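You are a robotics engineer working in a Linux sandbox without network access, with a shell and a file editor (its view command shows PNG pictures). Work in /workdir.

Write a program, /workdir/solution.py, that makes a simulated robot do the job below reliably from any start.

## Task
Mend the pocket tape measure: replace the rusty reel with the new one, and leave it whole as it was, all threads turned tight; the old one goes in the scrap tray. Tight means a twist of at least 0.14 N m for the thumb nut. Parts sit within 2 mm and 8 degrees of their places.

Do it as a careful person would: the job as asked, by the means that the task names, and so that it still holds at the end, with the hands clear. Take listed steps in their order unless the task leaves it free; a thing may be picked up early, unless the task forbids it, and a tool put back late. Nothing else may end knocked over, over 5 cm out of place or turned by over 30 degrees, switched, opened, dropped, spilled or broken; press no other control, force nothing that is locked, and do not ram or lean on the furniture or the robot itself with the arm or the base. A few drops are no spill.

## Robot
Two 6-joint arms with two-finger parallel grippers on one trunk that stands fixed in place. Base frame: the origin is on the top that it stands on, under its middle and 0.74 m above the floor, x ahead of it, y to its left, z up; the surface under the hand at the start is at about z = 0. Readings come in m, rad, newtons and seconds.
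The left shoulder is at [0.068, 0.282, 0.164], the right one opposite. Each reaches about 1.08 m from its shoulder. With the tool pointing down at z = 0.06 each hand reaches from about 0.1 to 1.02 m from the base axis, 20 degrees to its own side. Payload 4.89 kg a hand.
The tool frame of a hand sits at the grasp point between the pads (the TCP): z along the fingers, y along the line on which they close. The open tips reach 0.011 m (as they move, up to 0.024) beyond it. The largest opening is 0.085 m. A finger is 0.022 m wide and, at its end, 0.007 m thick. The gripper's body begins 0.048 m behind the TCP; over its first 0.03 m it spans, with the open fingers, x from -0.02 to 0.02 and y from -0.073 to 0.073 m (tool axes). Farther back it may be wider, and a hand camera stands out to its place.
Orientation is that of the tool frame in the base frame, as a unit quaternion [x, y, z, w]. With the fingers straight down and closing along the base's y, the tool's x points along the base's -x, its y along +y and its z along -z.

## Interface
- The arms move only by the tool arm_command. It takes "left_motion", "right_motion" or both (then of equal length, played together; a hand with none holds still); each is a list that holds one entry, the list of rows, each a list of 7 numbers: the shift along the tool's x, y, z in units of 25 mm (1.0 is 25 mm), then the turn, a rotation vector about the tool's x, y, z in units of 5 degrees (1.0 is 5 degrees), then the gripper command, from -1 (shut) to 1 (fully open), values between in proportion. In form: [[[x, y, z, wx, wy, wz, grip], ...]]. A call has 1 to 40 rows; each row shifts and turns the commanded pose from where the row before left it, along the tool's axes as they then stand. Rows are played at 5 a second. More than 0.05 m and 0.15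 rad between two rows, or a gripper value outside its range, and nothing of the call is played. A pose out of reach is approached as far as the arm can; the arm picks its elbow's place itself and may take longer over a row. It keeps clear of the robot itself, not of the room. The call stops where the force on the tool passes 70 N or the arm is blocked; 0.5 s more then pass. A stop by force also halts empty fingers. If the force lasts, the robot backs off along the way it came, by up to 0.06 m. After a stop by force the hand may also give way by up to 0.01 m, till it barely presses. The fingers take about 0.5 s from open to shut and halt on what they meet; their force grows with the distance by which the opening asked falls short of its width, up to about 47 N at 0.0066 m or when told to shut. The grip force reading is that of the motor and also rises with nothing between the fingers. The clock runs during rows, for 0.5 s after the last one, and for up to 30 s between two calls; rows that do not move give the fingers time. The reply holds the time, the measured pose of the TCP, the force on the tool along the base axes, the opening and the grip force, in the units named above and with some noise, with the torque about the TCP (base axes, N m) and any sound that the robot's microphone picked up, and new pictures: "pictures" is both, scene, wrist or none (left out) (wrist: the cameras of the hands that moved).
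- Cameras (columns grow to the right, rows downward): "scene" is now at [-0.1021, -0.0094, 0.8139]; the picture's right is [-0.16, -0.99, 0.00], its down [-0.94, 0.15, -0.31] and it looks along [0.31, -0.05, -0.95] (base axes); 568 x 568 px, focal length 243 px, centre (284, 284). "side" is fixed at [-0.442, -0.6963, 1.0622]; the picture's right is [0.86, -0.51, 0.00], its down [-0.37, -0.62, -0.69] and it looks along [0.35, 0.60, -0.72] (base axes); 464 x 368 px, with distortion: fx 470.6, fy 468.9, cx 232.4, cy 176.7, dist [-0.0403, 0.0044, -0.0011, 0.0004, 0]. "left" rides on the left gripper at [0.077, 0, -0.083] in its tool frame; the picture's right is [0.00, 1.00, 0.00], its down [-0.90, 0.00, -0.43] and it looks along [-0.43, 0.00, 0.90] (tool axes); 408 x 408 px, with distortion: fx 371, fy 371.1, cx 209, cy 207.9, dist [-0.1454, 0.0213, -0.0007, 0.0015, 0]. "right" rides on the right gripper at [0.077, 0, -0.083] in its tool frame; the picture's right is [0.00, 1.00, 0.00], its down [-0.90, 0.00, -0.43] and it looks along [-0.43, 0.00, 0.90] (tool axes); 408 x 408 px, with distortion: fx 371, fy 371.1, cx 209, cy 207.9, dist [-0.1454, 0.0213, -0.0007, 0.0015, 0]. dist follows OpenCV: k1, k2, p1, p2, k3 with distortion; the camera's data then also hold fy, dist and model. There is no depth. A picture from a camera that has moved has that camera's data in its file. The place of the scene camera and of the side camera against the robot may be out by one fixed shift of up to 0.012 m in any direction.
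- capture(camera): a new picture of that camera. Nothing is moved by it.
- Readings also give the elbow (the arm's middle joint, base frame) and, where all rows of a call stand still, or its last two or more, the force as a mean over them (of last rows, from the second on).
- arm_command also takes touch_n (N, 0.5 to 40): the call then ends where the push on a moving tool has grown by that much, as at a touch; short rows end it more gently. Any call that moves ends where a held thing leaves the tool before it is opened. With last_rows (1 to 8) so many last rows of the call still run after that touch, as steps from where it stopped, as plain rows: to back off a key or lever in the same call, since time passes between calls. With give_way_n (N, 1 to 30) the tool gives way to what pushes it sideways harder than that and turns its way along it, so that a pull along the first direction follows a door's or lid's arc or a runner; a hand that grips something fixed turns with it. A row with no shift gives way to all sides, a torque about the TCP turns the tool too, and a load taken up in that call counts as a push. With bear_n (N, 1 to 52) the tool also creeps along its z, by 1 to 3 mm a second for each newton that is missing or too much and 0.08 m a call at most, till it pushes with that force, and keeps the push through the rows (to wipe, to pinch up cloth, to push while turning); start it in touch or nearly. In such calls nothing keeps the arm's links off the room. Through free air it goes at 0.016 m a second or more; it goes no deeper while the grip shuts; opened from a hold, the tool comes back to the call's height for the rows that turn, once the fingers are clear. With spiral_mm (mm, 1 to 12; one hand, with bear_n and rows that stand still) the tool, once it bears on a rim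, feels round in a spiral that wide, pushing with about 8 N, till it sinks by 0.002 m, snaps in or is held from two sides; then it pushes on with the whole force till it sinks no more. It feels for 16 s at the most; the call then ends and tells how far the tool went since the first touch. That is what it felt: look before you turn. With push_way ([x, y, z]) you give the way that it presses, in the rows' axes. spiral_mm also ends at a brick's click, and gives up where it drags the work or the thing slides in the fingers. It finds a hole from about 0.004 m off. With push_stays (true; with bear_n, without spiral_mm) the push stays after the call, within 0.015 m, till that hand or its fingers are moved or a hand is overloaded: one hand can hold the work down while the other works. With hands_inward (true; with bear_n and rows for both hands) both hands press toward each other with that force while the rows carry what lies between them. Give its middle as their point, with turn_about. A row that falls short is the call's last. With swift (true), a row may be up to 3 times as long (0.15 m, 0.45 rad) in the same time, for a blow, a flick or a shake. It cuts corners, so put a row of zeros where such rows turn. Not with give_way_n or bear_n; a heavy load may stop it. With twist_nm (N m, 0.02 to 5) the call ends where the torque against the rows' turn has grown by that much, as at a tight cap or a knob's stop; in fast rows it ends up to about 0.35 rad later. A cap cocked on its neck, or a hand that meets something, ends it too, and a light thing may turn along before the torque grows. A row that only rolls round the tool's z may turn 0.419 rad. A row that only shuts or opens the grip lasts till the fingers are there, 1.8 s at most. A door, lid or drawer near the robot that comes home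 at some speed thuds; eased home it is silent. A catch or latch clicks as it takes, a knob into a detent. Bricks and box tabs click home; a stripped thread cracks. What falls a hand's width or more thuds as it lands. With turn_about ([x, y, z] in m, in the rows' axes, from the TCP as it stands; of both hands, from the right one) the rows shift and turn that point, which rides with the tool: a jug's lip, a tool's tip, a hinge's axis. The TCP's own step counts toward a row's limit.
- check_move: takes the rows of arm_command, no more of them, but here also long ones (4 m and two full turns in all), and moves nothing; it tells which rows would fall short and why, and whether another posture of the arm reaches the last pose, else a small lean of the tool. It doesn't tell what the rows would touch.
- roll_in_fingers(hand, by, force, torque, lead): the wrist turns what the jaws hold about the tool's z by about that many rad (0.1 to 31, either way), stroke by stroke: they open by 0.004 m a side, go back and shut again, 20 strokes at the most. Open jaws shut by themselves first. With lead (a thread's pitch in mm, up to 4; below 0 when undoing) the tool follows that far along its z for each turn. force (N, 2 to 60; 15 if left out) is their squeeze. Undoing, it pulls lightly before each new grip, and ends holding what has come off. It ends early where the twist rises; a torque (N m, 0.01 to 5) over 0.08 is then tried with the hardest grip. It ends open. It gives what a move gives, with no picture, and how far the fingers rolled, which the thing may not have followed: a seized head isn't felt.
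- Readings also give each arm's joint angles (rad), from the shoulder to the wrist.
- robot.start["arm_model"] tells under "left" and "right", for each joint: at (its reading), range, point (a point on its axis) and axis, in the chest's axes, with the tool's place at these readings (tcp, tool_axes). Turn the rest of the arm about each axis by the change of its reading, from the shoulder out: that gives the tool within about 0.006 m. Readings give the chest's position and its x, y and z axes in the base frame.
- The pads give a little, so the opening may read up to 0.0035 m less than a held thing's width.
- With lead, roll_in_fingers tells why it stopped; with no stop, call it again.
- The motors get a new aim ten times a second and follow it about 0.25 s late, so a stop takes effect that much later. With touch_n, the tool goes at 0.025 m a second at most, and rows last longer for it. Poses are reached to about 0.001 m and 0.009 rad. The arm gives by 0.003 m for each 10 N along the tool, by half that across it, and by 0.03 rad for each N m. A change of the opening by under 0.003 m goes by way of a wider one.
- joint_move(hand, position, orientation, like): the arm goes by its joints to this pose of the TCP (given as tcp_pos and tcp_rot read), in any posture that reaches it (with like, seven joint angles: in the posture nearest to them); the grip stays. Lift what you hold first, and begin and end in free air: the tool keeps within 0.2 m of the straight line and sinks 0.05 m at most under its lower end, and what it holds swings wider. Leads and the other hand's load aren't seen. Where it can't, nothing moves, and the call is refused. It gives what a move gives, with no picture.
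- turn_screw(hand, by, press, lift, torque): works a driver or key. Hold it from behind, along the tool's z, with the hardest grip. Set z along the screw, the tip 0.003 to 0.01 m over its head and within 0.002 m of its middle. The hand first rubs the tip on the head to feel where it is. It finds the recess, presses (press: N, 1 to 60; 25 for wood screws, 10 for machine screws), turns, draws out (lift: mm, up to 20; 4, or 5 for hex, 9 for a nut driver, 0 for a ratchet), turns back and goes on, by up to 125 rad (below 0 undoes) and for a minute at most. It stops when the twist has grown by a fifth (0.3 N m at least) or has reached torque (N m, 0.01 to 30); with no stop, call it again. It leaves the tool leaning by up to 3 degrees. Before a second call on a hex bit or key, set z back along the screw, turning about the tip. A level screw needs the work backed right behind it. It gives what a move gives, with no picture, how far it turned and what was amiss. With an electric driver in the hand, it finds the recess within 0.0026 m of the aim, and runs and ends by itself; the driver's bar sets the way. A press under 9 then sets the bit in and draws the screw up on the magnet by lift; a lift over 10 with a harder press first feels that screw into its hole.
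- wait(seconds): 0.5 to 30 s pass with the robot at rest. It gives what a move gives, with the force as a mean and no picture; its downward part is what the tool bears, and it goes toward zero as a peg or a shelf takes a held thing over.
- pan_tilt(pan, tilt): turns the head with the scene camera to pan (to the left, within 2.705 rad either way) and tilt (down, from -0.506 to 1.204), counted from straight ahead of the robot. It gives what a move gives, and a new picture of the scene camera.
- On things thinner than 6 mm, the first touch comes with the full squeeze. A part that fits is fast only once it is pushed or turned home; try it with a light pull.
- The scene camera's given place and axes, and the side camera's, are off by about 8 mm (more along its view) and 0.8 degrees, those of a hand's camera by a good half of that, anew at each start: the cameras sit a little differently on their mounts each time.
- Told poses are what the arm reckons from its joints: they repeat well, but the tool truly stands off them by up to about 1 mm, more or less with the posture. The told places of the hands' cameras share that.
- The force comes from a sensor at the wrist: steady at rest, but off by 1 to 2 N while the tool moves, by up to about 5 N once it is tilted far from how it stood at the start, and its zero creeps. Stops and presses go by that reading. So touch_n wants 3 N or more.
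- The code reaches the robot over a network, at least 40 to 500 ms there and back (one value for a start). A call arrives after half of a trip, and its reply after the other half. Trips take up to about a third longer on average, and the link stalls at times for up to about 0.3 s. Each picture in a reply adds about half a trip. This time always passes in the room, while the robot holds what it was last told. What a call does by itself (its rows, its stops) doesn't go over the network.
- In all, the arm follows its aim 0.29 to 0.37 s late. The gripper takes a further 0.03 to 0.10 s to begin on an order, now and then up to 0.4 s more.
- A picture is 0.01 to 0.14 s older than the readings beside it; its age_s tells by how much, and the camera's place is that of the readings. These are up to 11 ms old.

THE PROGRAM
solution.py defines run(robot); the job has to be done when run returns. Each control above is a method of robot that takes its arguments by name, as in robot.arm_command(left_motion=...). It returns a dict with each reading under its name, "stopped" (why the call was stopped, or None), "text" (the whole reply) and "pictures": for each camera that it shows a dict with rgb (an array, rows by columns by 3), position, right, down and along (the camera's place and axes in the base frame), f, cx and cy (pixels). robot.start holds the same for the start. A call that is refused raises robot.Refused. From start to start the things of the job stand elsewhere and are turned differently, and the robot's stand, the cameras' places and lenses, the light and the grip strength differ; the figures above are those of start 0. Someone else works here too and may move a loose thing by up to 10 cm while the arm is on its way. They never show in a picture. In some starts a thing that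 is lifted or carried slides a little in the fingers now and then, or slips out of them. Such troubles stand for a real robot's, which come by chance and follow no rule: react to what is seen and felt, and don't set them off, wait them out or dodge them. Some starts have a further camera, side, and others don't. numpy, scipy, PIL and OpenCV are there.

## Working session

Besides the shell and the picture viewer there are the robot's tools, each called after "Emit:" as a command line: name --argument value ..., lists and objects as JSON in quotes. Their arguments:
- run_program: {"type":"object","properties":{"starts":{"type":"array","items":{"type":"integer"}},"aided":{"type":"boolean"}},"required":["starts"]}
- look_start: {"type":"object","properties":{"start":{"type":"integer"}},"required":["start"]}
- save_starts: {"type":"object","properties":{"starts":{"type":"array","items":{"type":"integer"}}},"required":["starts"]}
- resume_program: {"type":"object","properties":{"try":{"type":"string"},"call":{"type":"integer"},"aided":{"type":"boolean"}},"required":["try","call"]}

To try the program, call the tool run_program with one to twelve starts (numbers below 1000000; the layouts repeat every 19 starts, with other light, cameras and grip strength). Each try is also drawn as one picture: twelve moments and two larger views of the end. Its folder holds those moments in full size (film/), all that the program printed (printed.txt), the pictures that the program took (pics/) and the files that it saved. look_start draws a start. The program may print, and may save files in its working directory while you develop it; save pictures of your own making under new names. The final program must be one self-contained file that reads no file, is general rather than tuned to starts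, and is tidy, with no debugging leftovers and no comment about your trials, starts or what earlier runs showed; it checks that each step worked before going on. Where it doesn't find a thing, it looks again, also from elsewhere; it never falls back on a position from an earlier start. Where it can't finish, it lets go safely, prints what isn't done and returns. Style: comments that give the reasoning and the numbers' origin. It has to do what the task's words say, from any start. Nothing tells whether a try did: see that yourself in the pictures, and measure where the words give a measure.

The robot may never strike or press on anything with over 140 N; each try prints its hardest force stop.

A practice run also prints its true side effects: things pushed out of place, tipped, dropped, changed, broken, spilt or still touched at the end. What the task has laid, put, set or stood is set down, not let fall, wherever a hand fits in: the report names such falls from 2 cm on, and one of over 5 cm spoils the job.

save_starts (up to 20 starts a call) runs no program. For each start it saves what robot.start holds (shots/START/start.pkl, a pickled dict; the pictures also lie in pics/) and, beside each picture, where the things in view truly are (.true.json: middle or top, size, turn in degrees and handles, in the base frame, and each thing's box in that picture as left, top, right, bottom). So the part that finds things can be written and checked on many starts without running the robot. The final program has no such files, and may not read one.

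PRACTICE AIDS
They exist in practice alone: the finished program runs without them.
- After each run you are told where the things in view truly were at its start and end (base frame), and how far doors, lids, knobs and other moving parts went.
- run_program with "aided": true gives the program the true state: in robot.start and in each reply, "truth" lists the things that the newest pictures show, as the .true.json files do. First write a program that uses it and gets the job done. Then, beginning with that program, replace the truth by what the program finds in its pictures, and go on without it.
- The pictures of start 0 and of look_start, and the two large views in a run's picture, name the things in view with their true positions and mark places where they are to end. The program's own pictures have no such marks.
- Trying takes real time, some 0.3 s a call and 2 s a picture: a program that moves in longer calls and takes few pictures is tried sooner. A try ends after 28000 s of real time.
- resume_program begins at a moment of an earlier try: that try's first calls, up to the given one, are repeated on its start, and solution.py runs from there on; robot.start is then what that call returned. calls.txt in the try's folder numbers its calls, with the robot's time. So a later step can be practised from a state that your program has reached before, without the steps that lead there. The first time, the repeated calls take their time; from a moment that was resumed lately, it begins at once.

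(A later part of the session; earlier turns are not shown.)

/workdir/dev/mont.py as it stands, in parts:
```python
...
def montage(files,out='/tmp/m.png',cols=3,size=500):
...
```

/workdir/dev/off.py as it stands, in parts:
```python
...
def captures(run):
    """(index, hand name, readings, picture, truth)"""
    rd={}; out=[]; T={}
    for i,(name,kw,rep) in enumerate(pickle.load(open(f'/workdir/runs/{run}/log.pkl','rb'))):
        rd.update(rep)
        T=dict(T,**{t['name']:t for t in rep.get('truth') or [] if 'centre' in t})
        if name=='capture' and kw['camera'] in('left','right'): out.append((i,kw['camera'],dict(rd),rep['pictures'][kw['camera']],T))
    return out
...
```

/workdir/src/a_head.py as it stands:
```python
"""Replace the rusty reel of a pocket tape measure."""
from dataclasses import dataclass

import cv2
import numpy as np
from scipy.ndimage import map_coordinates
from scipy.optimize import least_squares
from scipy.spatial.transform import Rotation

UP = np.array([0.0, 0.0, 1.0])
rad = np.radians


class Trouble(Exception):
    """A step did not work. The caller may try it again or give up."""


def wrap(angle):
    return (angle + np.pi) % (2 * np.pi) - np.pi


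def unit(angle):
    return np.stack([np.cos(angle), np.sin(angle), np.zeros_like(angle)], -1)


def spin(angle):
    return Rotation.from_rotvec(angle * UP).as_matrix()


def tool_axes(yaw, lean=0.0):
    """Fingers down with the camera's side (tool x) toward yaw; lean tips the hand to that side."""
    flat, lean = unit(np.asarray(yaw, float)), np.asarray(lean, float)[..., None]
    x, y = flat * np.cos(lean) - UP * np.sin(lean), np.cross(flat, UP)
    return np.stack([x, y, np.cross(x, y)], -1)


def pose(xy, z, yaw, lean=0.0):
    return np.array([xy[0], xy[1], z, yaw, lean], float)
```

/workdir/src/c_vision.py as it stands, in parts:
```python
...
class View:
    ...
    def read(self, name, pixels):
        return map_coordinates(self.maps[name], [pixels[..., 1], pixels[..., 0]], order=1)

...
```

```bash
cd /workdir && cat dev/trace.py dev/proxy.py dev/off.py dev/mont.py; ls; ls runs 2>/dev/null | tail -30
```

```text
# ---- development tracing
np.set_printoptions(precision=1, suppress=True, linewidth=220)
TRUE = {'tape measure': 'tape measure case', 'cover': 'tape measure cover'}
def _tp(name):
    t = PROXY.truth.get(TRUE.get(name, name))
    if not t: return None
    y = rad(t['yaw']); off = {'reel': [.0078, -.0031], 'measure': [.0013, 0], 'cover': [.0013, 0]}.get(name.split()[-1], [0, 0])
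    return np.r_[np.array(t['centre'][:2]) - spin(y)[:2, :2] @ off, t['foot_top_z'][0], y, rad(t['tilt'])]
def _fm(p): return '(%.1f %.1f %.1f y%.1f)' % (*(np.array(p[:3]) * 1000), np.degrees(wrap(p[3])))
def _err(name, p):
    t = _tp(name)
    return '' if t is None or p is None else ' err' + _fm(p[:4] - t[:4]) + (' tilt%.0f' % np.degrees(t[4]) if t[4] else '')
def _say(*a): print('[%d #%d]' % (PROXY.clock, len(PROXY.log) - 1), *a)
LOOKS = {id(v): k for k, v in list(globals().items()) if isinstance(v, Look)}
_fits = []
def _wrap(cls, name, after, before=None):
    f = getattr(cls, name)
    def g(self, *a, **k):
        if before: before(self, *a, **k)
        r = f(self, *a, **k)
        if after: after(self, r, *a, **k)
        return r
    setattr(cls, name, g)
_fit = fit
def fit(views, look, place, *a, **k):
    r = _fit(views, look, place, *a, **k); _fits.append((LOOKS.get(id(look)), r)); return r
def _ag(look): return next(('%.2f' % r[1] for n, r in _fits[::-1] if n == LOOKS[id(look)]), '-')
_wrap(Bench, 'close_look', lambda s, r, p, t: _say('see' if r else 'MISS', p.name, LOOKS[id(p.look)], _fm(p.place), _ag(p.look), _err(p.name, p.place)))
_wrap(Bench, 'locate_tray', lambda s, r: _say('tray', _fm(s.tray.place), _err('scrap tray', s.tray.place)))
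_wrap(Bench, 'calibrate', lambda s, r, *a: _say('calib', s.hand.name, s.hand.calibrated, s.hand.camera_fix * 1000, '%.2f' % _fits[-1][1][1] if _fits else ''))
_wrap(Bench, 'use', None, lambda s, h: h is not s.hand and _say('use', h.name))
_wrap(Job, 'begin', lambda s, r: _say('leaflet', s.hand.leaflet if s.hand.leaflet is None else _fm(np.insert(s.hand.leaflet, 2, 0)) + _err('pocket tape measure leaflet', np.insert(s.hand.leaflet, 2, 0)), [_err(p.name, p.place)[:16] if p.place is not None else None for p in (s.new, s.case, s.tray)]))
_wrap(Bench, 'take', lambda s, r, p, st: _say('take', p.name, 'w%.1f' % (s.hand.width * 1000), 'lean%.0f' % np.degrees(st[4]) if abs(st[4]) > .01 else '', _fm(s.held_at), '%.2f' % s.held_agree, _err(p.name, s.held_place())))
_wrap(Bench, 'view_past_load', lambda s, r, st: _say('held', r[1], _fm(s.held_at), '%.2f' % _fits[-1][1][1], 'fit', _err(s.held.name, _fits[-1][1][0])))
_wrap(Bench, 'let_go', None, lambda s: _say('let go', s.held.name, _fm(s.held_place()), 'F', s.hand.reading('wrist_force'), 'case', _ag(s.case.look), _err('tape measure', s.case.place)))
_wrap(Job, 'touch_nut', lambda s, r: _say('nut top %.1f' % (r * 1000)))
_st = []
def _turn(s, r, a, p, *k):
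    _st.append('%d/%.2f/%.1f/%.1f' % (np.degrees(a), r, s.hand.position[2] * 1000, s.hand.width * 1000))
_wrap(Job, 'turn_nut', _turn)
_say0 = _say
def _say(*a):
    if _st: print('   strokes', ' '.join(_st)); _st.clear()
    _say0(*a)
_wrap(Job, 'make_safe', None, lambda s: _say('make safe', s.hand.position * 1000, s.hand.reading('wrist_force'), 'w%.1f' % (s.hand.width * 1000), s.hand.readings['stopped']))
import pickle, time, traceback
class Proxy:
    """Development only: records every call and reply."""
    def __init__(s, robot):
        s._r = robot; s.start = robot.start; s.Refused = robot.Refused; s.log = [('start', {}, robot.start)]; s.truth = {}; s.clock = 0
        s._take(robot.start)
        if 'arm_model' not in s.start: s.start = dict(s.start, arm_model={'left': {'point': [[0.06, 0.42, 0]]}, 'right': {'point': [[0.06, -0.42, 0]]}})
        s.start.setdefault('pictures', {})
    def _take(s, rep):
        s.clock = rep.get('clock', s.clock)
        for t in rep.get('truth') or []:
            if 'centre' in t: s.truth[t['name']] = t
    def __getattr__(s, name):
        def f(**kw):
            rep = getattr(s._r, name)(**kw); s.log.append((name, kw, rep)); s._take(rep); return rep
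        return f
    def save(s): pickle.dump(s.log, open('log.pkl', 'wb'))
_run = run
def run(robot):
    global PROXY
    PROXY = Proxy(robot)
    try: _run(PROXY)
    except BaseException: traceback.print_exc(); print(traceback.format_exc())
    finally: PROXY.save()
"""Offline harness: rebuild Views from logs."""
import pickle,types,sys,time,glob
src=''.join(open(f'/workdir/src/{f}').read() for f in ('a_head.py','b_arm.py','c_vision.py'))
exec(src)
sys.path.insert(0,'/workdir/dev'); from mont import montage
np.set_printoptions(precision=1,suppress=True,linewidth=220)
def fakehand(name): return types.SimpleNamespace(name=name,camera_fix=np.zeros(6))
def mkview(h,rd,pic):
    h.position=np.array(rd[h.name+'_tcp_pos']); h.axes=Rotation.from_quat(rd[h.name+'_tcp_rot']).as_matrix(); h.width=rd[h.name+'_width']
    return View(h,pic)
def captures(run):
    """(index, hand name, readings, picture, truth)"""
    rd={}; out=[]; T={}
    for i,(name,kw,rep) in enumerate(pickle.load(open(f'/workdir/runs/{run}/log.pkl','rb'))):
        rd.update(rep)
        T=dict(T,**{t['name']:t for t in rep.get('truth') or [] if 'centre' in t})
        if name=='capture' and kw['camera'] in('left','right'): out.append((i,kw['camera'],dict(rd),rep['pictures'][kw['camera']],T))
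    return out
def tplace(T,name):
    t=T[name]; y=rad(t['yaw']); off={'reel':[.0078,-.0031],'nut':[0,0],'case':[.0013,0],'cover':[.0013,0]}.get(name.split()[-1],[0,0])
    return np.r_[np.array(t['centre'][:2])-spin(y)[:2,:2]@off,t['foot_top_z'][0],y,0,0]
def fm(p): return '(%.1f %.1f %.1f y%.1f t%.1f %.1f)'%(*(p[:3]*1000),*np.degrees([wrap(p[3]),p[4],p[5]]))
def draw(v,look,place,k=3,half=90):
    im=cv2.resize(v.picture['rgb'][...,::-1],None,fx=k,fy=k,interpolation=cv2.INTER_CUBIC)
    pts,found,ac,w=match_edges(v,look,place,v.hand.camera_fix,2); u=v.project(to_base(pts,place))
    for a,b,ww in zip(u,found,w):
        ok=np.linalg.norm(a-b)<.9 and ww>.3
        cv2.circle(im,tuple(((a+.5)*k).astype(int).tolist()),1,(0,255,0) if ok else (0,0,255),-1)
    c=(np.clip(v.project(place[:3]+look.top*UP),half,408-half)*k).astype(int)
    return im[c[1]-half*k:c[1]+half*k,c[0]-half*k:c[0]+half*k].copy()
import sys,cv2,numpy as np,glob,os
def montage(files,out='/tmp/m.png',cols=3,size=500):
    ims=[]
    for f in files:
        im=cv2.imread(f) if isinstance(f,str) else f
        s=size/max(im.shape[:2]); im=cv2.resize(im,None,fx=s,fy=s,interpolation=cv2.INTER_CUBIC)
        c=np.zeros((size,size,3),np.uint8); c[:im.shape[0],:im.shape[1]]=im[:size,:size]
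        if isinstance(f,str): cv2.putText(c,os.path.basename(f),(3,14),0,.5,(0,255,255),1)
        ims.append(c)
    while len(ims)%cols: ims.append(ims[0]*0)
    cv2.imwrite(out,np.vstack([np.hstack(ims[i:i+cols]) for i in range(0,len(ims),cols)]))
if __name__=='__main__':
    montage(sys.argv[3:],cols=int(sys.argv[1]),size=int(sys.argv[2]))
build.sh
dev
pics
runs
shots
solution.py
src
start0
002_start1
003_start4
004_start4
005_start4
005_start9
006_start4
006_start9
007_start9
008_start9
009_start9
010_start0
010_start11
010_start16
010_start3
010_start7
010_start8
011_start11
012_start9
```

```bash
cd /workdir && sed -n 288,392p src/d_job.py
```

```text
        self.held_at = np.r_[spin(-yaw) @ (place[:3] - self.hand.position), wrap(place[YAW] - yaw)]

    def take(self, part, state):
        """Close the fingers on a part, and see how it sits in them while its height is still known."""
        hand, grip = self.hand, part.grip
        hand.opening = grip.opening
        hand.travel(pose(state, max(state[2] + 0.02, HOVER_Z), *state[3:]))
        stopped = hand.run(hand.line(state, 0.004) + hand.still(), touch_n=5)
        if stopped or np.linalg.norm(hand.position - state[:3]) > 0.002:
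            part.blocked.append(state[3])
            raise Trouble(f"the fingers did not get down to the {part.name}")
        hand.fingers(0)
        if abs(hand.width - grip.width) > 0.004:
            raise Trouble(f"the grip on the {part.name} failed")
        place, self.held_agree = fit([View(hand)], part.look, part.place, (X, Y, YAW), (12, 6, 3, 2))
        self.held, hand.load, part.blocked = part, grip.radius, []
        self.note_held(place if self.held_agree > 0.3 else part.place)

    def lift(self, foot=CARRY):
        """Straight up and slowly, as the part may have to slide off the post."""
        self.hand.rise(foot - self.held_at[Z], 0.006)
        if not self.hand.holding:
            raise Trouble(f"the {self.held.name} slipped out")

    def state_for(self, goal, put):
        """The state near put that brings the held part, as it sits in the fingers, to goal."""
        yaw = put[3] if len(goal) == 3 else put[3] + wrap(goal[YAW] - self.held_at[YAW] - put[3])
        return np.r_[goal[:3] - spin(yaw) @ self.held_at[:3], yaw, put[4]]

    def carry(self, state):
        self.hand.travel(state, state[2])

    def view_past_load(self, state):
        """Look at the goal from behind it, and check that the load still sits as it was taken."""
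        part = self.held
        self.carry(stand_back(state))
        view, expected = View(self.hand), self.held_place()
        place, agree = fit([view], part.look, expected, (X, Y, YAW), (10, 6, 3, 2))
        firm = agree > 0.6 * self.held_agree and agree > 0.3 and distance(place, expected) < 0.001
        if firm:
            self.note_held(place)
        outline = np.c_[SHELL, np.zeros(len(SHELL))] if part is self.cover else circle(part.grip.width / 2 + 0.002)[0]
        if part.grip is REEL_GRIP:
            outline = np.r_[outline, [[0.039, -0.02, 0], [0.039, -0.031, 0]]]
        view.hide(to_base(at_heights(1.04 * outline, -0.002, part.look.top + 0.001), place))
        return view, firm

    def let_go(self):
        hand, part = self.hand, self.held
        hand.unload()
        part.place = self.held_place()
        hand.fingers(part.grip.opening)
        self.held, hand.load = None, 0.0
        hand.rise(HOVER_Z)

    def set_down(self, state, above=CARRY):
        """Lower the load until it rests, so that it does not fall; a part that slid rests sooner."""
        hand = self.hand
        self.carry(state + [0, 0, above, 0, 0])
        touched = hand.feel_down(state[2] + 0.006, state[2] - 0.005)
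        if not hand.holding:
            raise Trouble(f"the {self.held.name} slipped out")
        if not touched or hand.position[2] > state[2] + 0.009:
            raise Trouble(f"the {self.held.name} did not come to rest where it should")
        self.let_go()

    def lay_aside(self, near, hands=None):
        """Put the load on a free spot, after a look that it is still free."""
        hand, part = self.hand, self.held
        for _ in range(4):
            spot = self.free_spot(part, near, hands or [hand])
            puts, room = self.grip_states(hand, part.grip, spot, ANY_TURN, hand.state[4])
            room = np.minimum(room, hand.clearance([stand_back(state) for state in puts]))
            state = self.state_for(spot, puts[(np.minimum(room, 0.01) - 0.001 * abs(puts[:, 3] - hand.state[3])).argmax()])
            view, _ = self.view_past_load(state)
            if share([view], "bare", disc(spot, 0, part.grip.radius + 0.005)) > 0.85:
                part.apart = True
                return self.set_down(state)
            self.bare[np.linalg.norm(self.table - spot, axis=-1) < 0.03] = 0
        raise Trouble(f"no free spot for the {part.name}")

    def move_aside(self, part, near, hands=None, refresh=None):
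        """Move a part to a free spot with whichever hand can take it, leaning if it must."""
        for lean in rad([0, 15, -15, 28, -28]):
            for hand in (self.hand, self.hand.other):
                if self.way(hand, part, self.free_spot(part, near, hands or [hand]), lean):
                    if hand is not self.hand:
                        self.use(hand)
                        (refresh or self.locate)(part)
                    way = self.way(self.hand, part, self.free_spot(part, near, hands or [self.hand]), lean)
                    if way:
                        self.take(part, way[0])
                        self.lift()
                        return self.lay_aside(near, hands)
        raise Trouble(f"neither hand can take the {part.name}")

    def fetch(self, part, goal):
        """Take a loose part so that it can be put at goal, handing it on by the table if need be."""
        for _ in range(4):
            self.locate(part)
            way = self.way(self.hand, part, goal)
            if way:
                self.take(part, way[0])
                self.lift()
                return way[1]
```

Emit:
run_program --starts '[9,4]' --aided true

```text
start 9: the program ran to its end; ended at 462 s after 258 calls; force stops 0; side effects: tape nut is still touched; picture: runs/013_start9/film.png
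truly, at the start (base frame, m): tape measure case middle [0.185, -0.008, 0.017], turned -136.0 degrees; new reel middle [0.235, 0.107, 0.009], turned -138.0 degrees; tape measure cover middle [0.185, -0.008, 0.018], turned -136.0 degrees; thumb nut middle [0.186, -0.007, 0.031], turned -136.0 degrees; scrap tray top [0.177, -0.176, 0.004], turned -64.0 degrees; pocket tape measure leaflet middle [0.436, 0.001, 0.133], turned -93.0 degrees
truly, at the end (base frame, m): tape measure case middle [0.186, -0.008, 0.017], turned -103.0 degrees; new reel middle [0.182, -0.014, 0.012], turned -103.0 degrees; tape measure cover middle [0.186, -0.008, 0.018], turned -104.0 degrees; thumb nut middle [0.281, -0.179, 0.337], turned -134.0 degrees; rusty reel middle [0.183, -0.177, 0.013], turned -102.0 degrees; scrap tray top [0.177, -0.176, 0.004], turned -64.0 degrees; pocket tape measure leaflet middle [0.436, 0.001, 0.133], turned -93.0 degrees; scrap tray middle [0.177, -0.176, 0.013], turned -64.0 degrees
127.6) tilt1
[357 #190] let go thumb nut (275.1 20.0 -0.2 y0.5) F [0.1 0.3 0.5] case 0.98  err(-0.2 -0.5 0.0 y0.0)
[361 #194] see tape measure CLOSED_CASE (186.3 -7.2 0.0 y-103.0) 0.98  err(0.0 -0.5 0.0 y0.0)
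[364 #196] see thumb nut NUT (275.4 19.7 0.0 y0.0) 0.50  err(-0.6 -0.3 0.0 y127.0)
[370 #200] take thumb nut w18.3  (0.0 -0.4 -28.5 y150.3) 0.73  err(-0.9 -0.1 -0.0 y127.0)
[375 #203] held False (0.0 -0.4 -28.5 y150.3) 0.36 fit  err(-1.7 -0.3 0.5 y127.6)
Trouble: the thumb nut slid in the fingers
[375 #203] make safe [229.8  17.4  99. ] [ 0.6  0.4 -0.5] w18.3 None
[377 #205] held False (0.0 -0.4 -28.5 y150.3) 0.42 fit  err(-1.3 0.7 0.2 y127.0)
[384 #208] let go thumb nut (245.2 64.7 0.1 y0.6) F [0.2 0.5 0.5] case 0.98  err(0.0 -0.5 0.0 y0.0)
[389 #212] see tape measure CLOSED_CASE (186.2 -7.0 0.0 y-103.0) 0.98  err(-0.1 -0.3 0.0 y-0.0)
[391 #214] see thumb nut NUT (245.2 64.6 0.0 y0.0) 0.55  err(-0.8 -0.4 0.0 y127.0)
[398 #218] take thumb nut w18.3  (0.4 -0.8 -28.7 y150.1) 0.75  err(-1.0 -0.2 -0.0 y127.0)
[402 #221] held False (0.4 -0.8 -28.7 y150.1) 0.36 fit  err(-1.5 0.2 -0.3 y126.9)
Trouble: the thumb nut slid in the fingers
[402 #221] make safe [230.4  17.8  99.4] [ 0.1  0.4 -0.9] w18.3 None
[405 #223] held False (0.4 -0.8 -28.7 y150.1) 0.32 fit  err(-1.4 -0.3 -0.1 y127.0)
[411 #226] let go thumb nut (259.7 50.1 0.1 y-0.0) F [ 0.1 -0.3  0.4] case 0.98  err(-0.1 -0.3 0.0 y-0.0)
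[416 #230] see tape measure CLOSED_CASE (186.3 -7.0 0.0 y-103.0) 0.95  err(-0.0 -0.3 0.0 y0.0)
[418 #232] see thumb nut NUT (260.1 50.0 0.0 y0.0) 0.61  err(-0.9 -0.0 0.0 y127.0)
[425 #236] take thumb nut w18.3  (-0.0 -0.8 -28.0 y150.0) 0.78  err(-1.4 0.3 0.0 y127.0)
[430 #239] held False (-0.0 -0.8 -28.0 y150.0) 0.35 fit  err(-0.8 0.5 -0.4 y127.0)
Trouble: the thumb nut slid in the fingers
[430 #239] make safe [229.7  17.8  98.6] [ 0.   0.  -0.4] w18.3 None
[432 #241] held False (-0.0 -0.8 -28.0 y150.0) 0.35 fit  err(-1.3 -0.2 0.4 y127.0)
[439 #244] let go thumb nut (260.1 50.2 -0.1 y-0.0) F [ 0.2 -0.1  0.5] case 0.95  err(-0.0 -0.3 0.0 y0.0)
[443 #248] see tape measure CLOSED_CASE (186.3 -7.1 0.0 y-103.0) 0.99  err(-0.0 -0.3 0.0 y0.0)
[446 #250] see thumb nut NUT (260.2 49.9 0.0 y0.0) 0.60  err(-0.8 -0.1 0.0 y127.0)
[452 #254] take thumb nut w18.3  (0.1 -0.6 -28.0 y149.7) 0.72  err(-1.3 -0.3 -0.0 y127.0)
[457 #257] held False (0.1 -0.6 -28.0 y149.7) 0.34 fit  err(-1.1 0.1 -0.4 y127.0)
Trouble: the thumb nut slid in the fingers
Not done: the tape measure is not screwed shut

start 4: the program ran to its end; ended at 757 s after 352 calls; force stops 0; side effects: none; picture: runs/013_start4/film.png
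truly, at the start (base frame, m): tape measure case middle [0.199, 0.024, 0.017], turned -74.0 degrees; new reel middle [0.234, 0.156, 0.009], turned -34.0 degrees; tape measure cover middle [0.199, 0.024, 0.018], turned -74.0 degrees; thumb nut middle [0.198, 0.026, 0.031], turned -74.0 degrees; scrap tray top [0.068, -0.188, 0.004], turned -103.0 degrees; pocket tape measure leaflet middle [0.411, 0.066, 0.133], turned -87.0 degrees
truly, at the end (base frame, m): tape measure case middle [0.203, 0.028, 0.017], turned -1.0 degrees; new reel middle [0.209, 0.025, 0.012], turned -2.0 degrees; tape measure cover middle [0.203, 0.028, 0.018], turned 0.0 degrees; thumb nut middle [0.202, 0.028, 0.037], turned -82.0 degrees; rusty reel middle [0.066, -0.184, 0.013], turned 34.0 degrees; scrap tray top [0.068, -0.188, 0.004], turned -103.0 degrees; pocket tape measure leaflet middle [0.411, 0.066, 0.133], turned -87.0 degrees; scrap tray middle [0.068, -0.188, 0.013], turned -103.0 degrees
 see tape measure NEW_IN_CASE (201.0 27.1 0.0 y1.7) 0.75  err(0.3 0.1 0.0 y1.7)
[428 #208] see cover COVER (141.2 124.1 0.0 y4.0) 0.66  err(0.5 -0.8 0.0 y-0.0)
[436 #212] take cover w57.2  (-0.6 -0.3 -22.9 y-130.7) 0.46  err(0.7 -0.7 0.0 y-0.6)
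[442 #215] held True (0.0 -0.0 -22.9 y-130.5) 0.42 fit  err(0.5 -0.4 -0.2 y-1.2)
[453 #219] let go cover (201.1 27.0 11.6 y-1.5) F [-1.   0.1  1. ] case 1.00  err(0.4 0.3 0.0 y-1.4)
[458 #223] see tape measure CLOSED_CASE (201.2 27.4 0.0 y-1.3) 0.55  err(0.5 0.4 0.0 y-1.3)
[460 #225] see thumb nut NUT (199.5 -70.7 0.0 y0.0) 0.90  err(-0.5 0.3 0.0 y83.0)
[467 #229] take thumb nut w19.5  (-0.0 -0.0 -28.3 y-134.7) 0.89  err(0.5 0.2 0.0 y82.0)
[472 #232] held True (-0.0 0.2 -28.3 y-134.7) 0.89 fit  err(0.4 -0.6 -0.1 y82.0)
[479 #235] let go thumb nut (201.6 27.6 31.1 y0.1) F [-0.7 -0.5  0.9] case 0.94  err(0.0 -0.5 0.0 y-0.4)
[483 #239] MISS tape measure CLOSED_CASE (201.7 27.5 0.0 y-1.4) 0.00  err(0.0 -0.5 0.0 y-0.4)
[487 #241] MISS tape measure CLOSED_CASE (201.7 27.5 0.0 y-1.4) 0.00  err(0.0 -0.5 0.0 y-0.4)
[495 #245] MISS tape measure CLOSED_CASE (202.4 27.4 0.0 y0.0) 0.00  err(0.7 -0.6 0.0 y1.0)
[516 #256] use right
[564 #272] MISS tape measure CLOSED_CASE (201.9 27.3 0.0 y0.0) 0.00  err(0.2 -0.7 0.0 y1.0)
[574 #276] MISS tape measure CLOSED_CASE (-85.4 36.7 0.0 y0.0) 0.17  err(-287.1 8.6 0.0 y1.0)
Trouble: the tape measure was not found
[578 #278] MISS tape measure CLOSED_CASE (201.7 27.5 0.0 y-1.4) 0.05  err(0.0 -0.5 0.0 y-0.4)
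[582 #280] MISS tape measure CLOSED_CASE (201.7 27.5 0.0 y-1.4) 0.08  err(0.0 -0.5 0.0 y-0.4)
[590 #284] MISS tape measure CLOSED_CASE (202.1 28.2 0.0 y0.0) 0.11  err(0.4 0.1 0.0 y1.0)
[620 #299] MISS tape measure CLOSED_CASE (-85.1 37.4 0.0 y0.0) 0.08  err(-286.8 9.4 0.0 y1.0)
[620 #299] use left
[657 #312] MISS tape measure CLOSED_CASE (202.3 26.6 0.0 y0.0) 0.00  err(0.5 -1.4 0.0 y1.0)
Trouble: the tape measure was not found
[660 #314] MISS tape measure CLOSED_CASE (201.7 27.5 0.0 y-1.4) 0.00  err(0.0 -0.5 0.0 y-0.4)
[664 #316] MISS tape measure CLOSED_CASE (201.7 27.5 0.0 y-1.4) 0.00  err(0.0 -0.5 0.0 y-0.4)
[672 #320] MISS tape measure CLOSED_CASE (201.7 28.3 0.0 y0.0) 0.00  err(0.0 0.2 0.0 y1.0)
[693 #331] use right
[742 #347] MISS tape measure CLOSED_CASE (201.9 27.3 0.0 y0.0) 0.00  err(0.2 -0.7 0.0 y1.0)
[752 #351] MISS tape measure CLOSED_CASE (-85.3 36.8 0.0 y0.0) 0.06  err(-287.0 8.8 0.0 y1.0)
Trouble: the tape measure was not found
Not done: the tape measure is not screwed shut
```

```bash
cd /workdir && head -60 runs/013_start9/printed.txt; echo; head -50 runs/013_start4/printed.txt; ls runs/013_start4 runs/013_start4/pics | head -80
```

```text
[22 #11] leaflet (444.5 6.5 0.0 y-94.0) err(8.5 5.5 0.0 y-1.0) [' err(1.7 -0.7 0.', ' err(0.1 1.8 0.0', ' err(-1.3 0.5 0.']
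[43 #23] calib right True [  1.2  -4.1   9.8  -7.5   3.4 -25. ] 0.89
[45 #25] see tape measure CLOSED_CASE (185.1 -7.6 0.0 y-134.7) 0.73  err(-0.8 -0.5 0.0 y1.3)
[53 #29] nut top 60.3
   strokes 315/0.09/49.5/18.3 315/0.04/50.9/18.3 315/0.05/54.8/18.3 315/0.03/53.2/18.3 315/0.02/54.7/18.3 315/0.04/54.5/18.3 315/0.01/54.4/18.3 315/-0.00/53.0/18.3
[164 #74] take thumb nut w18.3  (0.9 0.3 -28.6 y-159.2) 0.95  err(-0.6 0.2 0.0 y-1.7)
[169 #79] held True (1.3 0.1 -28.6 y-159.2) 0.97 fit  err(-0.1 -0.5 -0.7 y-1.4)
[176 #82] let go thumb nut (275.5 19.5 -0.6 y-129.2) F [0.4 0.  0.8] case 0.00  err(-1.2 -0.9 0.0 y-31.7)
[181 #86] see tape measure CLOSED_CASE (185.5 -7.3 0.0 y-102.2) 0.98  err(-0.8 -0.6 0.0 y0.8)
[193 #90] take cover w57.1  (0.4 -0.5 -24.6 y50.2) 0.80  err(-0.0 -0.3 0.0 y0.9)
[197 #93] held True (0.3 -0.3 -24.6 y50.2) 0.87 fit  err(0.1 -0.3 0.1 y0.3)
[205 #96] let go cover (126.1 95.3 0.0 y-114.7) F [0.2 0.1 0.5] case 0.98  err(-0.8 -0.6 0.0 y0.8)
[209 #100] see tape measure RUSTY_IN_CASE (184.8 -7.0 0.0 y-101.6) 0.74  err(-1.5 -0.3 0.0 y1.4)
[212 #102] tray (179.1 -175.7 0.0 y0.0)  err(2.1 0.3 0.0 y64.0)
[214 #104] see tape measure RUSTY_IN_CASE (184.7 -7.2 0.0 y-101.6) 0.72  err(-1.6 -0.4 0.0 y1.4)
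[222 #108] take rusty reel w44.4  (0.8 -0.6 -34.1 y49.1) 0.89  err(-1.7 -0.1 0.0 y1.7)
[227 #111] held True (0.7 -0.6 -34.1 y50.1) 0.93 fit  err(-1.3 -0.7 0.4 y2.2)
[234 #114] let go rusty reel (185.7 -170.1 4.2 y-99.7) F [0.1 0.4 0.5] case 0.72  err(-0.6 -0.4 0.0 y1.4)
[238 #118] see rusty reel RUSTY_REEL (186.3 -170.1 4.0 y-90.4) 1.00  err(-1.4 -0.1 0.0 y11.6)
[240 #120] see tape measure EMPTY_CASE (185.0 -7.1 0.0 y-103.0) 0.89  err(-0.3 -0.3 0.0 y-0.0)
[242 #122] see new reel NEW_REEL (241.6 109.3 0.0 y-138.4) 0.67  err(-1.3 -0.7 0.0 y-0.4)
[250 #126] take new reel w44.7  (1.2 -0.3 -34.5 y49.7) 0.77  err(-1.9 0.1 0.0 y0.4)
[255 #129] held True (1.2 -0.5 -34.5 y49.5) 0.74 fit  err(-1.1 -1.0 0.3 y-0.2)
[268 #134] let go new reel (185.6 -7.1 2.8 y-102.8) F [-0.3  0.2  0.7] case 0.76  err(-1.3 -0.9 0.0 y-0.0)
[272 #138] see tape measure NEW_IN_CASE (186.0 -6.9 0.0 y-103.7) 0.75  err(-0.3 -0.1 0.0 y-0.7)
[274 #140] see cover COVER (125.9 95.2 0.0 y-115.0) 0.99  err(-0.6 0.1 0.0 y0.0)
[282 #144] take cover w57.1  (0.1 -0.5 -24.7 y50.6) 0.96  err(-0.9 -0.4 -0.0 y0.4)
[288 #147] held True (-0.4 -0.4 -24.7 y50.6) 0.79 fit  err(0.2 -0.1 -0.3 y0.2)
[302 #154] let go cover (186.0 -7.2 11.0 y-102.7) F [-0.1  1.1  0.8] case 0.92  err(-0.1 -0.7 0.0 y-0.1)
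[306 #158] see tape measure CLOSED_CASE (186.0 -7.2 0.0 y-103.0) 0.98  err(-0.3 -0.5 0.0 y0.0)
[308 #160] see thumb nut NUT (275.0 19.4 0.0 y0.0) 0.51  err(-1.0 -0.6 0.0 y128.0)
[315 #164] take thumb nut w18.3  (0.3 -0.3 -28.9 y149.8) 0.74  err(-1.3 -0.4 -0.0 y128.0)
[320 #167] held False (0.3 -0.3 -28.9 y149.8) 0.33 fit  err(-0.6 0.5 -0.5 y127.9)
Trouble: the thumb nut slid in the fingers
[320 #167] make safe [229.6  17.6 100.4] [ 0.7  0.7 -1.2] w18.3 None
[322 #169] held False (0.3 -0.3 -28.9 y149.8) 0.29 fit  err(-1.7 -0.4 0.0 y127.9)
[329 #172] let go thumb nut (274.7 20.3 0.2 y-0.5) F [0.2 0.2 0.5] case 0.98  err(-0.3 -0.5 0.0 y0.0)
[334 #176] see tape measure CLOSED_CASE (186.1 -7.3 0.0 y-103.0) 0.98  err(-0.2 -0.5 0.0 y0.0)
[336 #178] see thumb nut NUT (275.1 20.2 0.0 y0.0) 0.52  err(-0.9 -0.8 0.0 y128.0)
[342 #182] take thumb nut w18.3  (0.0 -0.3 -28.6 y150.3) 0.73  err(-1.1 -0.4 0.0 y128.0)
[347 #185] held False (0.0 -0.3 -28.6 y150.3) 0.34 fit  err(-0.7 -0.0 -0.4 y128.0)
Trouble: the thumb nut slid in the fingers
[347 #185] make safe [229.6  17.5  99.2] [ 0.5  0.6 -0.2] w18.3 None
[350 #187] held False (0.0 -0.3 -28.6 y150.3) 0.30 fit  err(-0.6 0.2 -0.1 y127.6) tilt1
[357 #190] let go thumb nut (275.1 20.0 -0.2 y0.5) F [0.1 0.3 0.5] case 0.98  err(-0.2 -0.5 0.0 y0.0)
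[361 #194] see tape measure CLOSED_CASE (186.3 -7.2 0.0 y-103.0) 0.98  err(0.0 -0.5 0.0 y0.0)
[364 #196] see thumb nut NUT (275.4 19.7 0.0 y0.0) 0.50  err(-0.6 -0.3 0.0 y127.0)
[370 #200] take thumb nut w18.3  (0.0 -0.4 -28.5 y150.3) 0.73  err(-0.9 -0.1 -0.0 y127.0)
[375 #203] held False (0.0 -0.4 -28.5 y150.3) 0.36 fit  err(-1.7 -0.3 0.5 y127.6)
Trouble: the thumb nut slid in the fingers
[375 #203] make safe [229.8  17.4  99. ] [ 0.6  0.4 -0.5] w18.3 None
[377 #205] held False (0.0 -0.4 -28.5 y150.3) 0.42 fit  err(-1.3 0.7 0.2 y127.0)
[384 #208] let go thumb nut (245.2 64.7 0.1 y0.6) F [0.2 0.5 0.5] case 0.98  err(0.0 -0.5 0.0 y0.0)
[389 #212] see tape measure CLOSED_CASE (186.2 -7.0 0.0 y-103.0) 0.98  err(-0.1 -0.3 0.0 y-0.0)
[391 #214] see thumb nut NUT (245.2 64.6 0.0 y0.0) 0.55  err(-0.8 -0.4 0.0 y127.0)
[398 #218] take thumb nut w18.3  (0.4 -0.8 -28.7 y150.1) 0.75  err(-1.0 -0.2 -0.0 y127.0)
[402 #221] held False (0.4 -0.8 -28.7 y150.1) 0.36 fit  err(-1.5 0.2 -0.3 y126.9)
Trouble: the thumb nut slid in the fingers
[402 #221] make safe [230.4  17.8  99.4] [ 0.1  0.4 -0.9] w18.3 None
[405 #223] held False (0.4 -0.8 -28.7 y150.1) 0.32 fit  err(-1.4 -0.3 -0.1 y127.0)

[22 #11] leaflet (407.6 75.8 0.0 y-88.0) err(-3.4 9.8 0.0 y-1.0) [' err(-4.3 0.9 0.', ' err(-5.1 0.9 0.', ' err(-3.5 2.2 0.']
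[44 #23] calib right True [-3.1 -5.7 -7.7 -3.   2.2 10.4] 0.90
[47 #25] see tape measure CLOSED_CASE (198.3 26.0 0.0 y-74.6) 0.81  err(-0.3 0.7 0.0 y-0.6)
[55 #29] nut top 60.5
   strokes 315/0.10/49.6/18.5 315/0.03/51.3/18.5 315/0.01/53.8/18.5 315/0.01/54.4/18.5 315/0.02/53.8/18.5 315/0.02/54.1/18.5 315/0.01/54.5/18.5 315/0.03/53.5/18.5
[171 #74] take thumb nut w18.5  (1.4 0.1 -28.1 y-100.2) 0.89  err(0.6 0.8 0.0 y12.4)
[178 #79] held True (1.7 0.0 -28.1 y-100.2) 0.70 fit  err(1.0 0.9 0.3 y12.6)
[185 #82] let go thumb nut (200.2 -69.8 -0.4 y-69.8) F [ 0.4  0.3 -0.2] case 0.37  err(-1.4 -0.0 0.0 y-74.6)
[190 #86] see tape measure CLOSED_CASE (199.2 26.6 0.0 y0.3) 0.99  err(-0.5 0.6 0.0 y0.3)
[200 #90] take cover w57.2  (0.2 0.8 -24.6 y49.6) 0.73  err(0.7 0.5 0.0 y-0.1)
[205 #93] held True (0.0 0.7 -24.6 y49.7) 0.64 fit  err(-0.6 0.6 0.1 y-0.4)
[213 #96] let go cover (109.7 110.5 -0.0 y4.6) F [ 0.7  0.1 -0.1] case 0.99  err(-1.5 -0.4 0.0 y0.3)
[218 #100] see tape measure RUSTY_IN_CASE (201.0 27.2 0.0 y-0.4) 0.72  err(0.3 0.2 0.0 y-0.4)
[221 #102] tray (66.3 -186.6 0.0 y0.0)  err(-1.7 1.4 0.0 y103.0)
[221 #102] use left
[262 #117] calib left True [-1.  -4.6 -1.1 -0.8  3.3 14.5] 0.75
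[264 #119] see tape measure RUSTY_IN_CASE (200.3 27.0 0.0 y-0.9) 0.83  err(-0.4 -0.0 0.0 y-0.9)
[274 #123] take rusty reel w44.7  (0.2 0.0 -34.3 y19.9) 0.96  err(0.4 -0.5 0.0 y0.1)
[280 #126] held True (-0.3 -0.1 -34.3 y20.9) 0.96 fit  err(-0.2 0.4 0.6 y0.9)
[288 #129] let go rusty reel (57.4 -186.4 4.1 y35.9) F [-0.5 -0.2  1.3] case 0.83  err(-0.4 -0.0 0.0 y-0.9)
[292 #133] see rusty reel RUSTY_REEL (57.2 -186.3 4.0 y40.3) 1.00  err(-0.6 -0.5 0.0 y6.3)
[295 #135] see tape measure EMPTY_CASE (199.6 27.0 0.0 y-0.8) 0.72  err(-1.1 0.0 0.0 y-0.8)
[298 #137] see new reel NEW_REEL (228.8 162.8 0.0 y-34.3) 0.69  err(-0.5 -0.2 0.0 y-0.3)
[308 #141] take new reel w44.7  (0.2 0.4 -33.4 y-130.5) 0.46  err(-0.1 -0.3 0.0 y0.1)
[313 #144] held True (0.5 0.2 -33.4 y-130.4) 0.57 fit  err(-0.2 -0.4 -0.5 y0.3)
[324 #147] let go new reel (200.7 27.3 3.0 y-1.2) F [-0.1  0.   0.7] case 0.82  err(0.1 0.4 0.0 y-1.1)
[328 #151] see tape measure NEW_IN_CASE (201.0 27.2 0.0 y1.8) 0.73  err(0.3 0.2 0.0 y1.8)
[331 #153] see cover COVER (110.8 109.6 0.0 y4.6) 0.62  err(1.1 -0.3 0.0 y-0.4)
[339 #157] take cover w57.2  (0.3 0.4 -24.6 y-130.6) 0.47  err(0.6 -0.6 0.0 y-0.9)
[345 #160] held True (0.7 0.1 -24.6 y-130.7) 0.39 fit  err(-0.2 -0.2 0.4 y-1.1)
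Trouble: the cover stuck 2 mm over its seat
[358 #166] make safe [202.   26.3  37.8] [-0.6  0.9  6. ] w57.2 None
[364 #170] held True (0.4 0.3 -24.6 y-130.5) 0.46 fit  err(0.4 -0.4 0.2 y-1.1)
[371 #173] let go cover (140.6 124.1 0.1 y4.4) F [-0.3 -0.2  1.1] case 0.98  err(0.4 0.5 0.0 y-1.5)
[376 #177] see tape measure NEW_IN_CASE (200.9 27.3 0.0 y1.9) 0.76  err(0.2 0.3 0.0 y1.9)
[378 #179] see cover COVER (141.0 124.3 0.0 y4.8) 0.66  err(0.3 -0.6 0.0 y-0.2)
[386 #183] take cover w57.2  (0.2 -0.2 -24.7 y-130.5) 0.43  err(1.0 -0.6 0.0 y-0.6)
[392 #186] held False (0.2 -0.2 -24.7 y-130.5) 0.31 fit  err(1.5 -3.0 -0.9 y2.3) tilt3
Trouble: the cover slid in the fingers
[392 #186] make safe [233.8 -10.2  75.8] [-0.8  0.   0.8] w57.2 None
[395 #188] held False (0.2 -0.2 -24.7 y-130.5) 0.38 fit  err(3.8 -1.8 -0.8 y1.4) tilt3
[402 #191] let go cover (140.6 124.3 -0.6 y4.4) F [ 0.1 -0.2  1.3] case 0.76  err(0.2 0.3 0.0 y1.9)
[407 #195] see tape measure NEW_IN_CASE (201.0 27.1 0.0 y1.6) 0.73  err(0.3 0.1 0.0 y1.6)
[410 #197] see cover COVER (140.7 124.3 0.0 y4.6) 0.63  err(1.0 -0.6 0.0 y-0.4)
[418 #201] take cover w57.2  (0.1 0.0 -25.0 y-130.5) 0.46  err(0.9 -0.5 0.0 y-0.9)
Trouble: the cover slipped out
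[421 #202] make safe [140.9 124.5  65. ] [-0.1 -0.2  0.4] w0.0 stopped in row 7 (left hand): the held thing left the tool; the commanded pose is now the measured one
[425 #206] see tape measure NEW_IN_CASE (201.0 27.1 0.0 y1.7) 0.75  err(0.3 0.1 0.0 y1.7)
[428 #208] see cover COVER (141.2 124.1 0.0 y4.0) 0.66  err(0.5 -0.8 0.0 y-0.0)
[436 #212] take cover w57.2  (-0.6 -0.3 -22.9 y-130.7) 0.46  err(0.7 -0.7 0.0 y-0.6)
runs/013_start4:
calls.txt
film
film.png
log.pkl
pics
printed.txt
solution.py

runs/013_start4/pics:
000_left.json
000_left.png
000_right.json
000_right.png
000_scene.json
000_scene.png
000_side.json
000_side.png
006_right.json
006_right.png
009_right.json
009_right.png
011_right.json
011_right.png
014_right.json
014_right.png
016_right.json
016_right.png
019_right.json
019_right.png
022_right.json
022_right.png
024_right.json
024_right.png
027_right.json
027_right.png
029_right.json
029_right.png
032_right.json
032_right.png
097_right.json
097_right.png
099_right.json
099_right.png
103_right.json
103_right.png
111_right.json
111_right.png
116_right.json
116_right.png
119_right.json
119_right.png
127_right.json
127_right.png
129_right.json
129_right.png
136_left.json
136_left.png
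138_left.json
138_left.png
140_left.json
140_left.png
143_left.json
143_left.png
145_left.json
145_left.png
147_left.json
147_left.png
149_left.json
149_left.png
154_left.json
154_left.png
157_left.json
157_left.png
165_left.json
165_left.png
167_left.json
167_left.png
170_left.json
170_left.png
```

View /workdir/runs/013_start4/film.png

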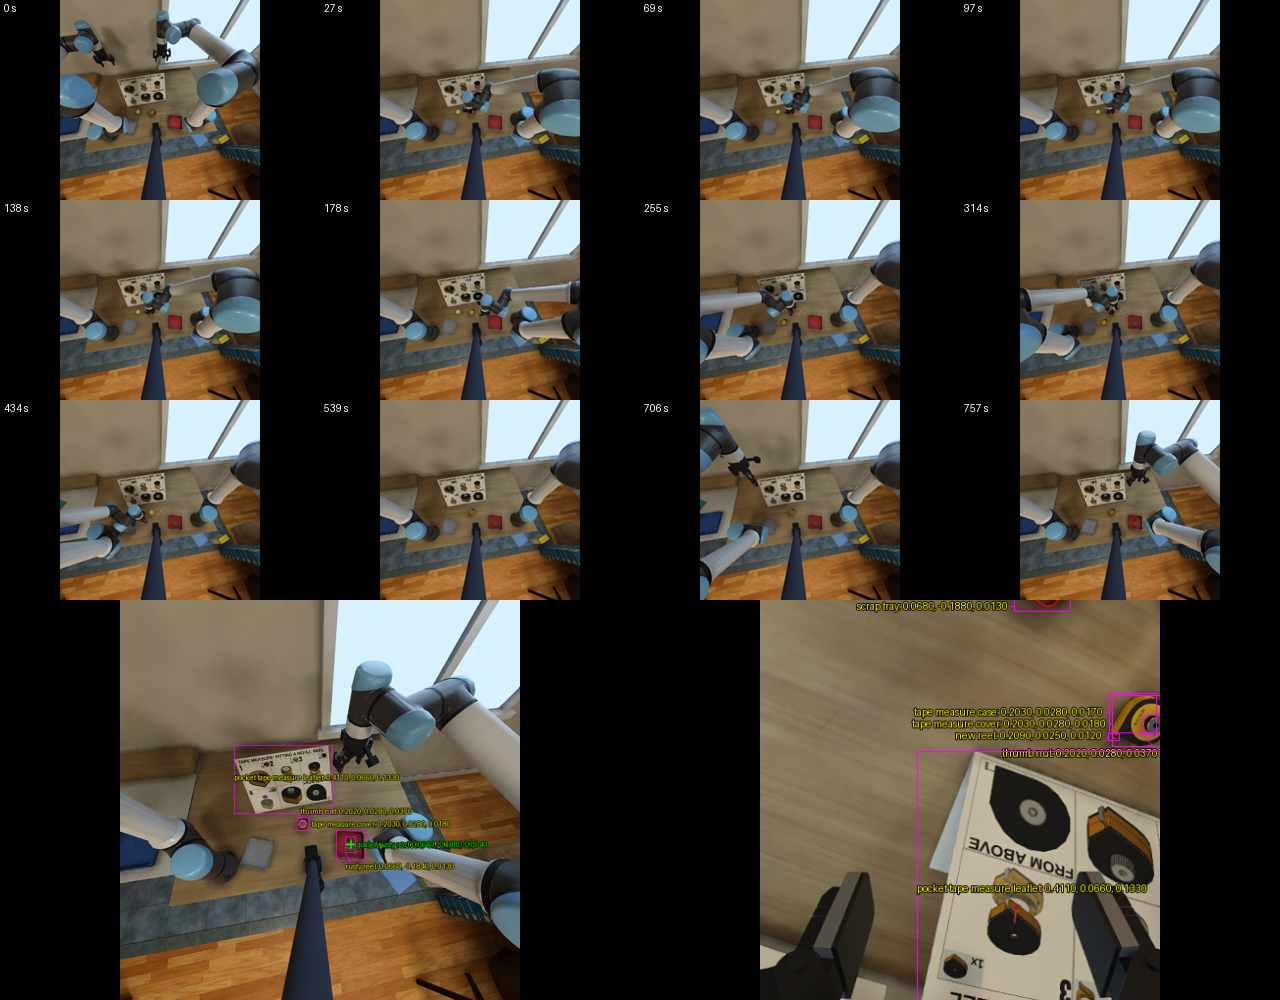

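```bash
cd /workdir && cat > /tmp/t6.py <<'E'
exec(open('/workdir/dev/off.py').read())
c4=captures('013_start4'); c9=captures('013_start9')
ims=[]
for c,idx in ((c4,(160,223,232,239,245)),(c9,(160,164,167,74,79,147,25))):
    for i,n,rd,pic,T in c:
        if i in idx:
            im=pic['rgb'][...,::-1].copy(); cv2.putText(im,str(i),(3,14),0,.5,(0,255,255),1); ims.append(im)
montage(ims,cols=4,size=408)
E
python3 /tmp/t6.py
```

```text
(no output)
```

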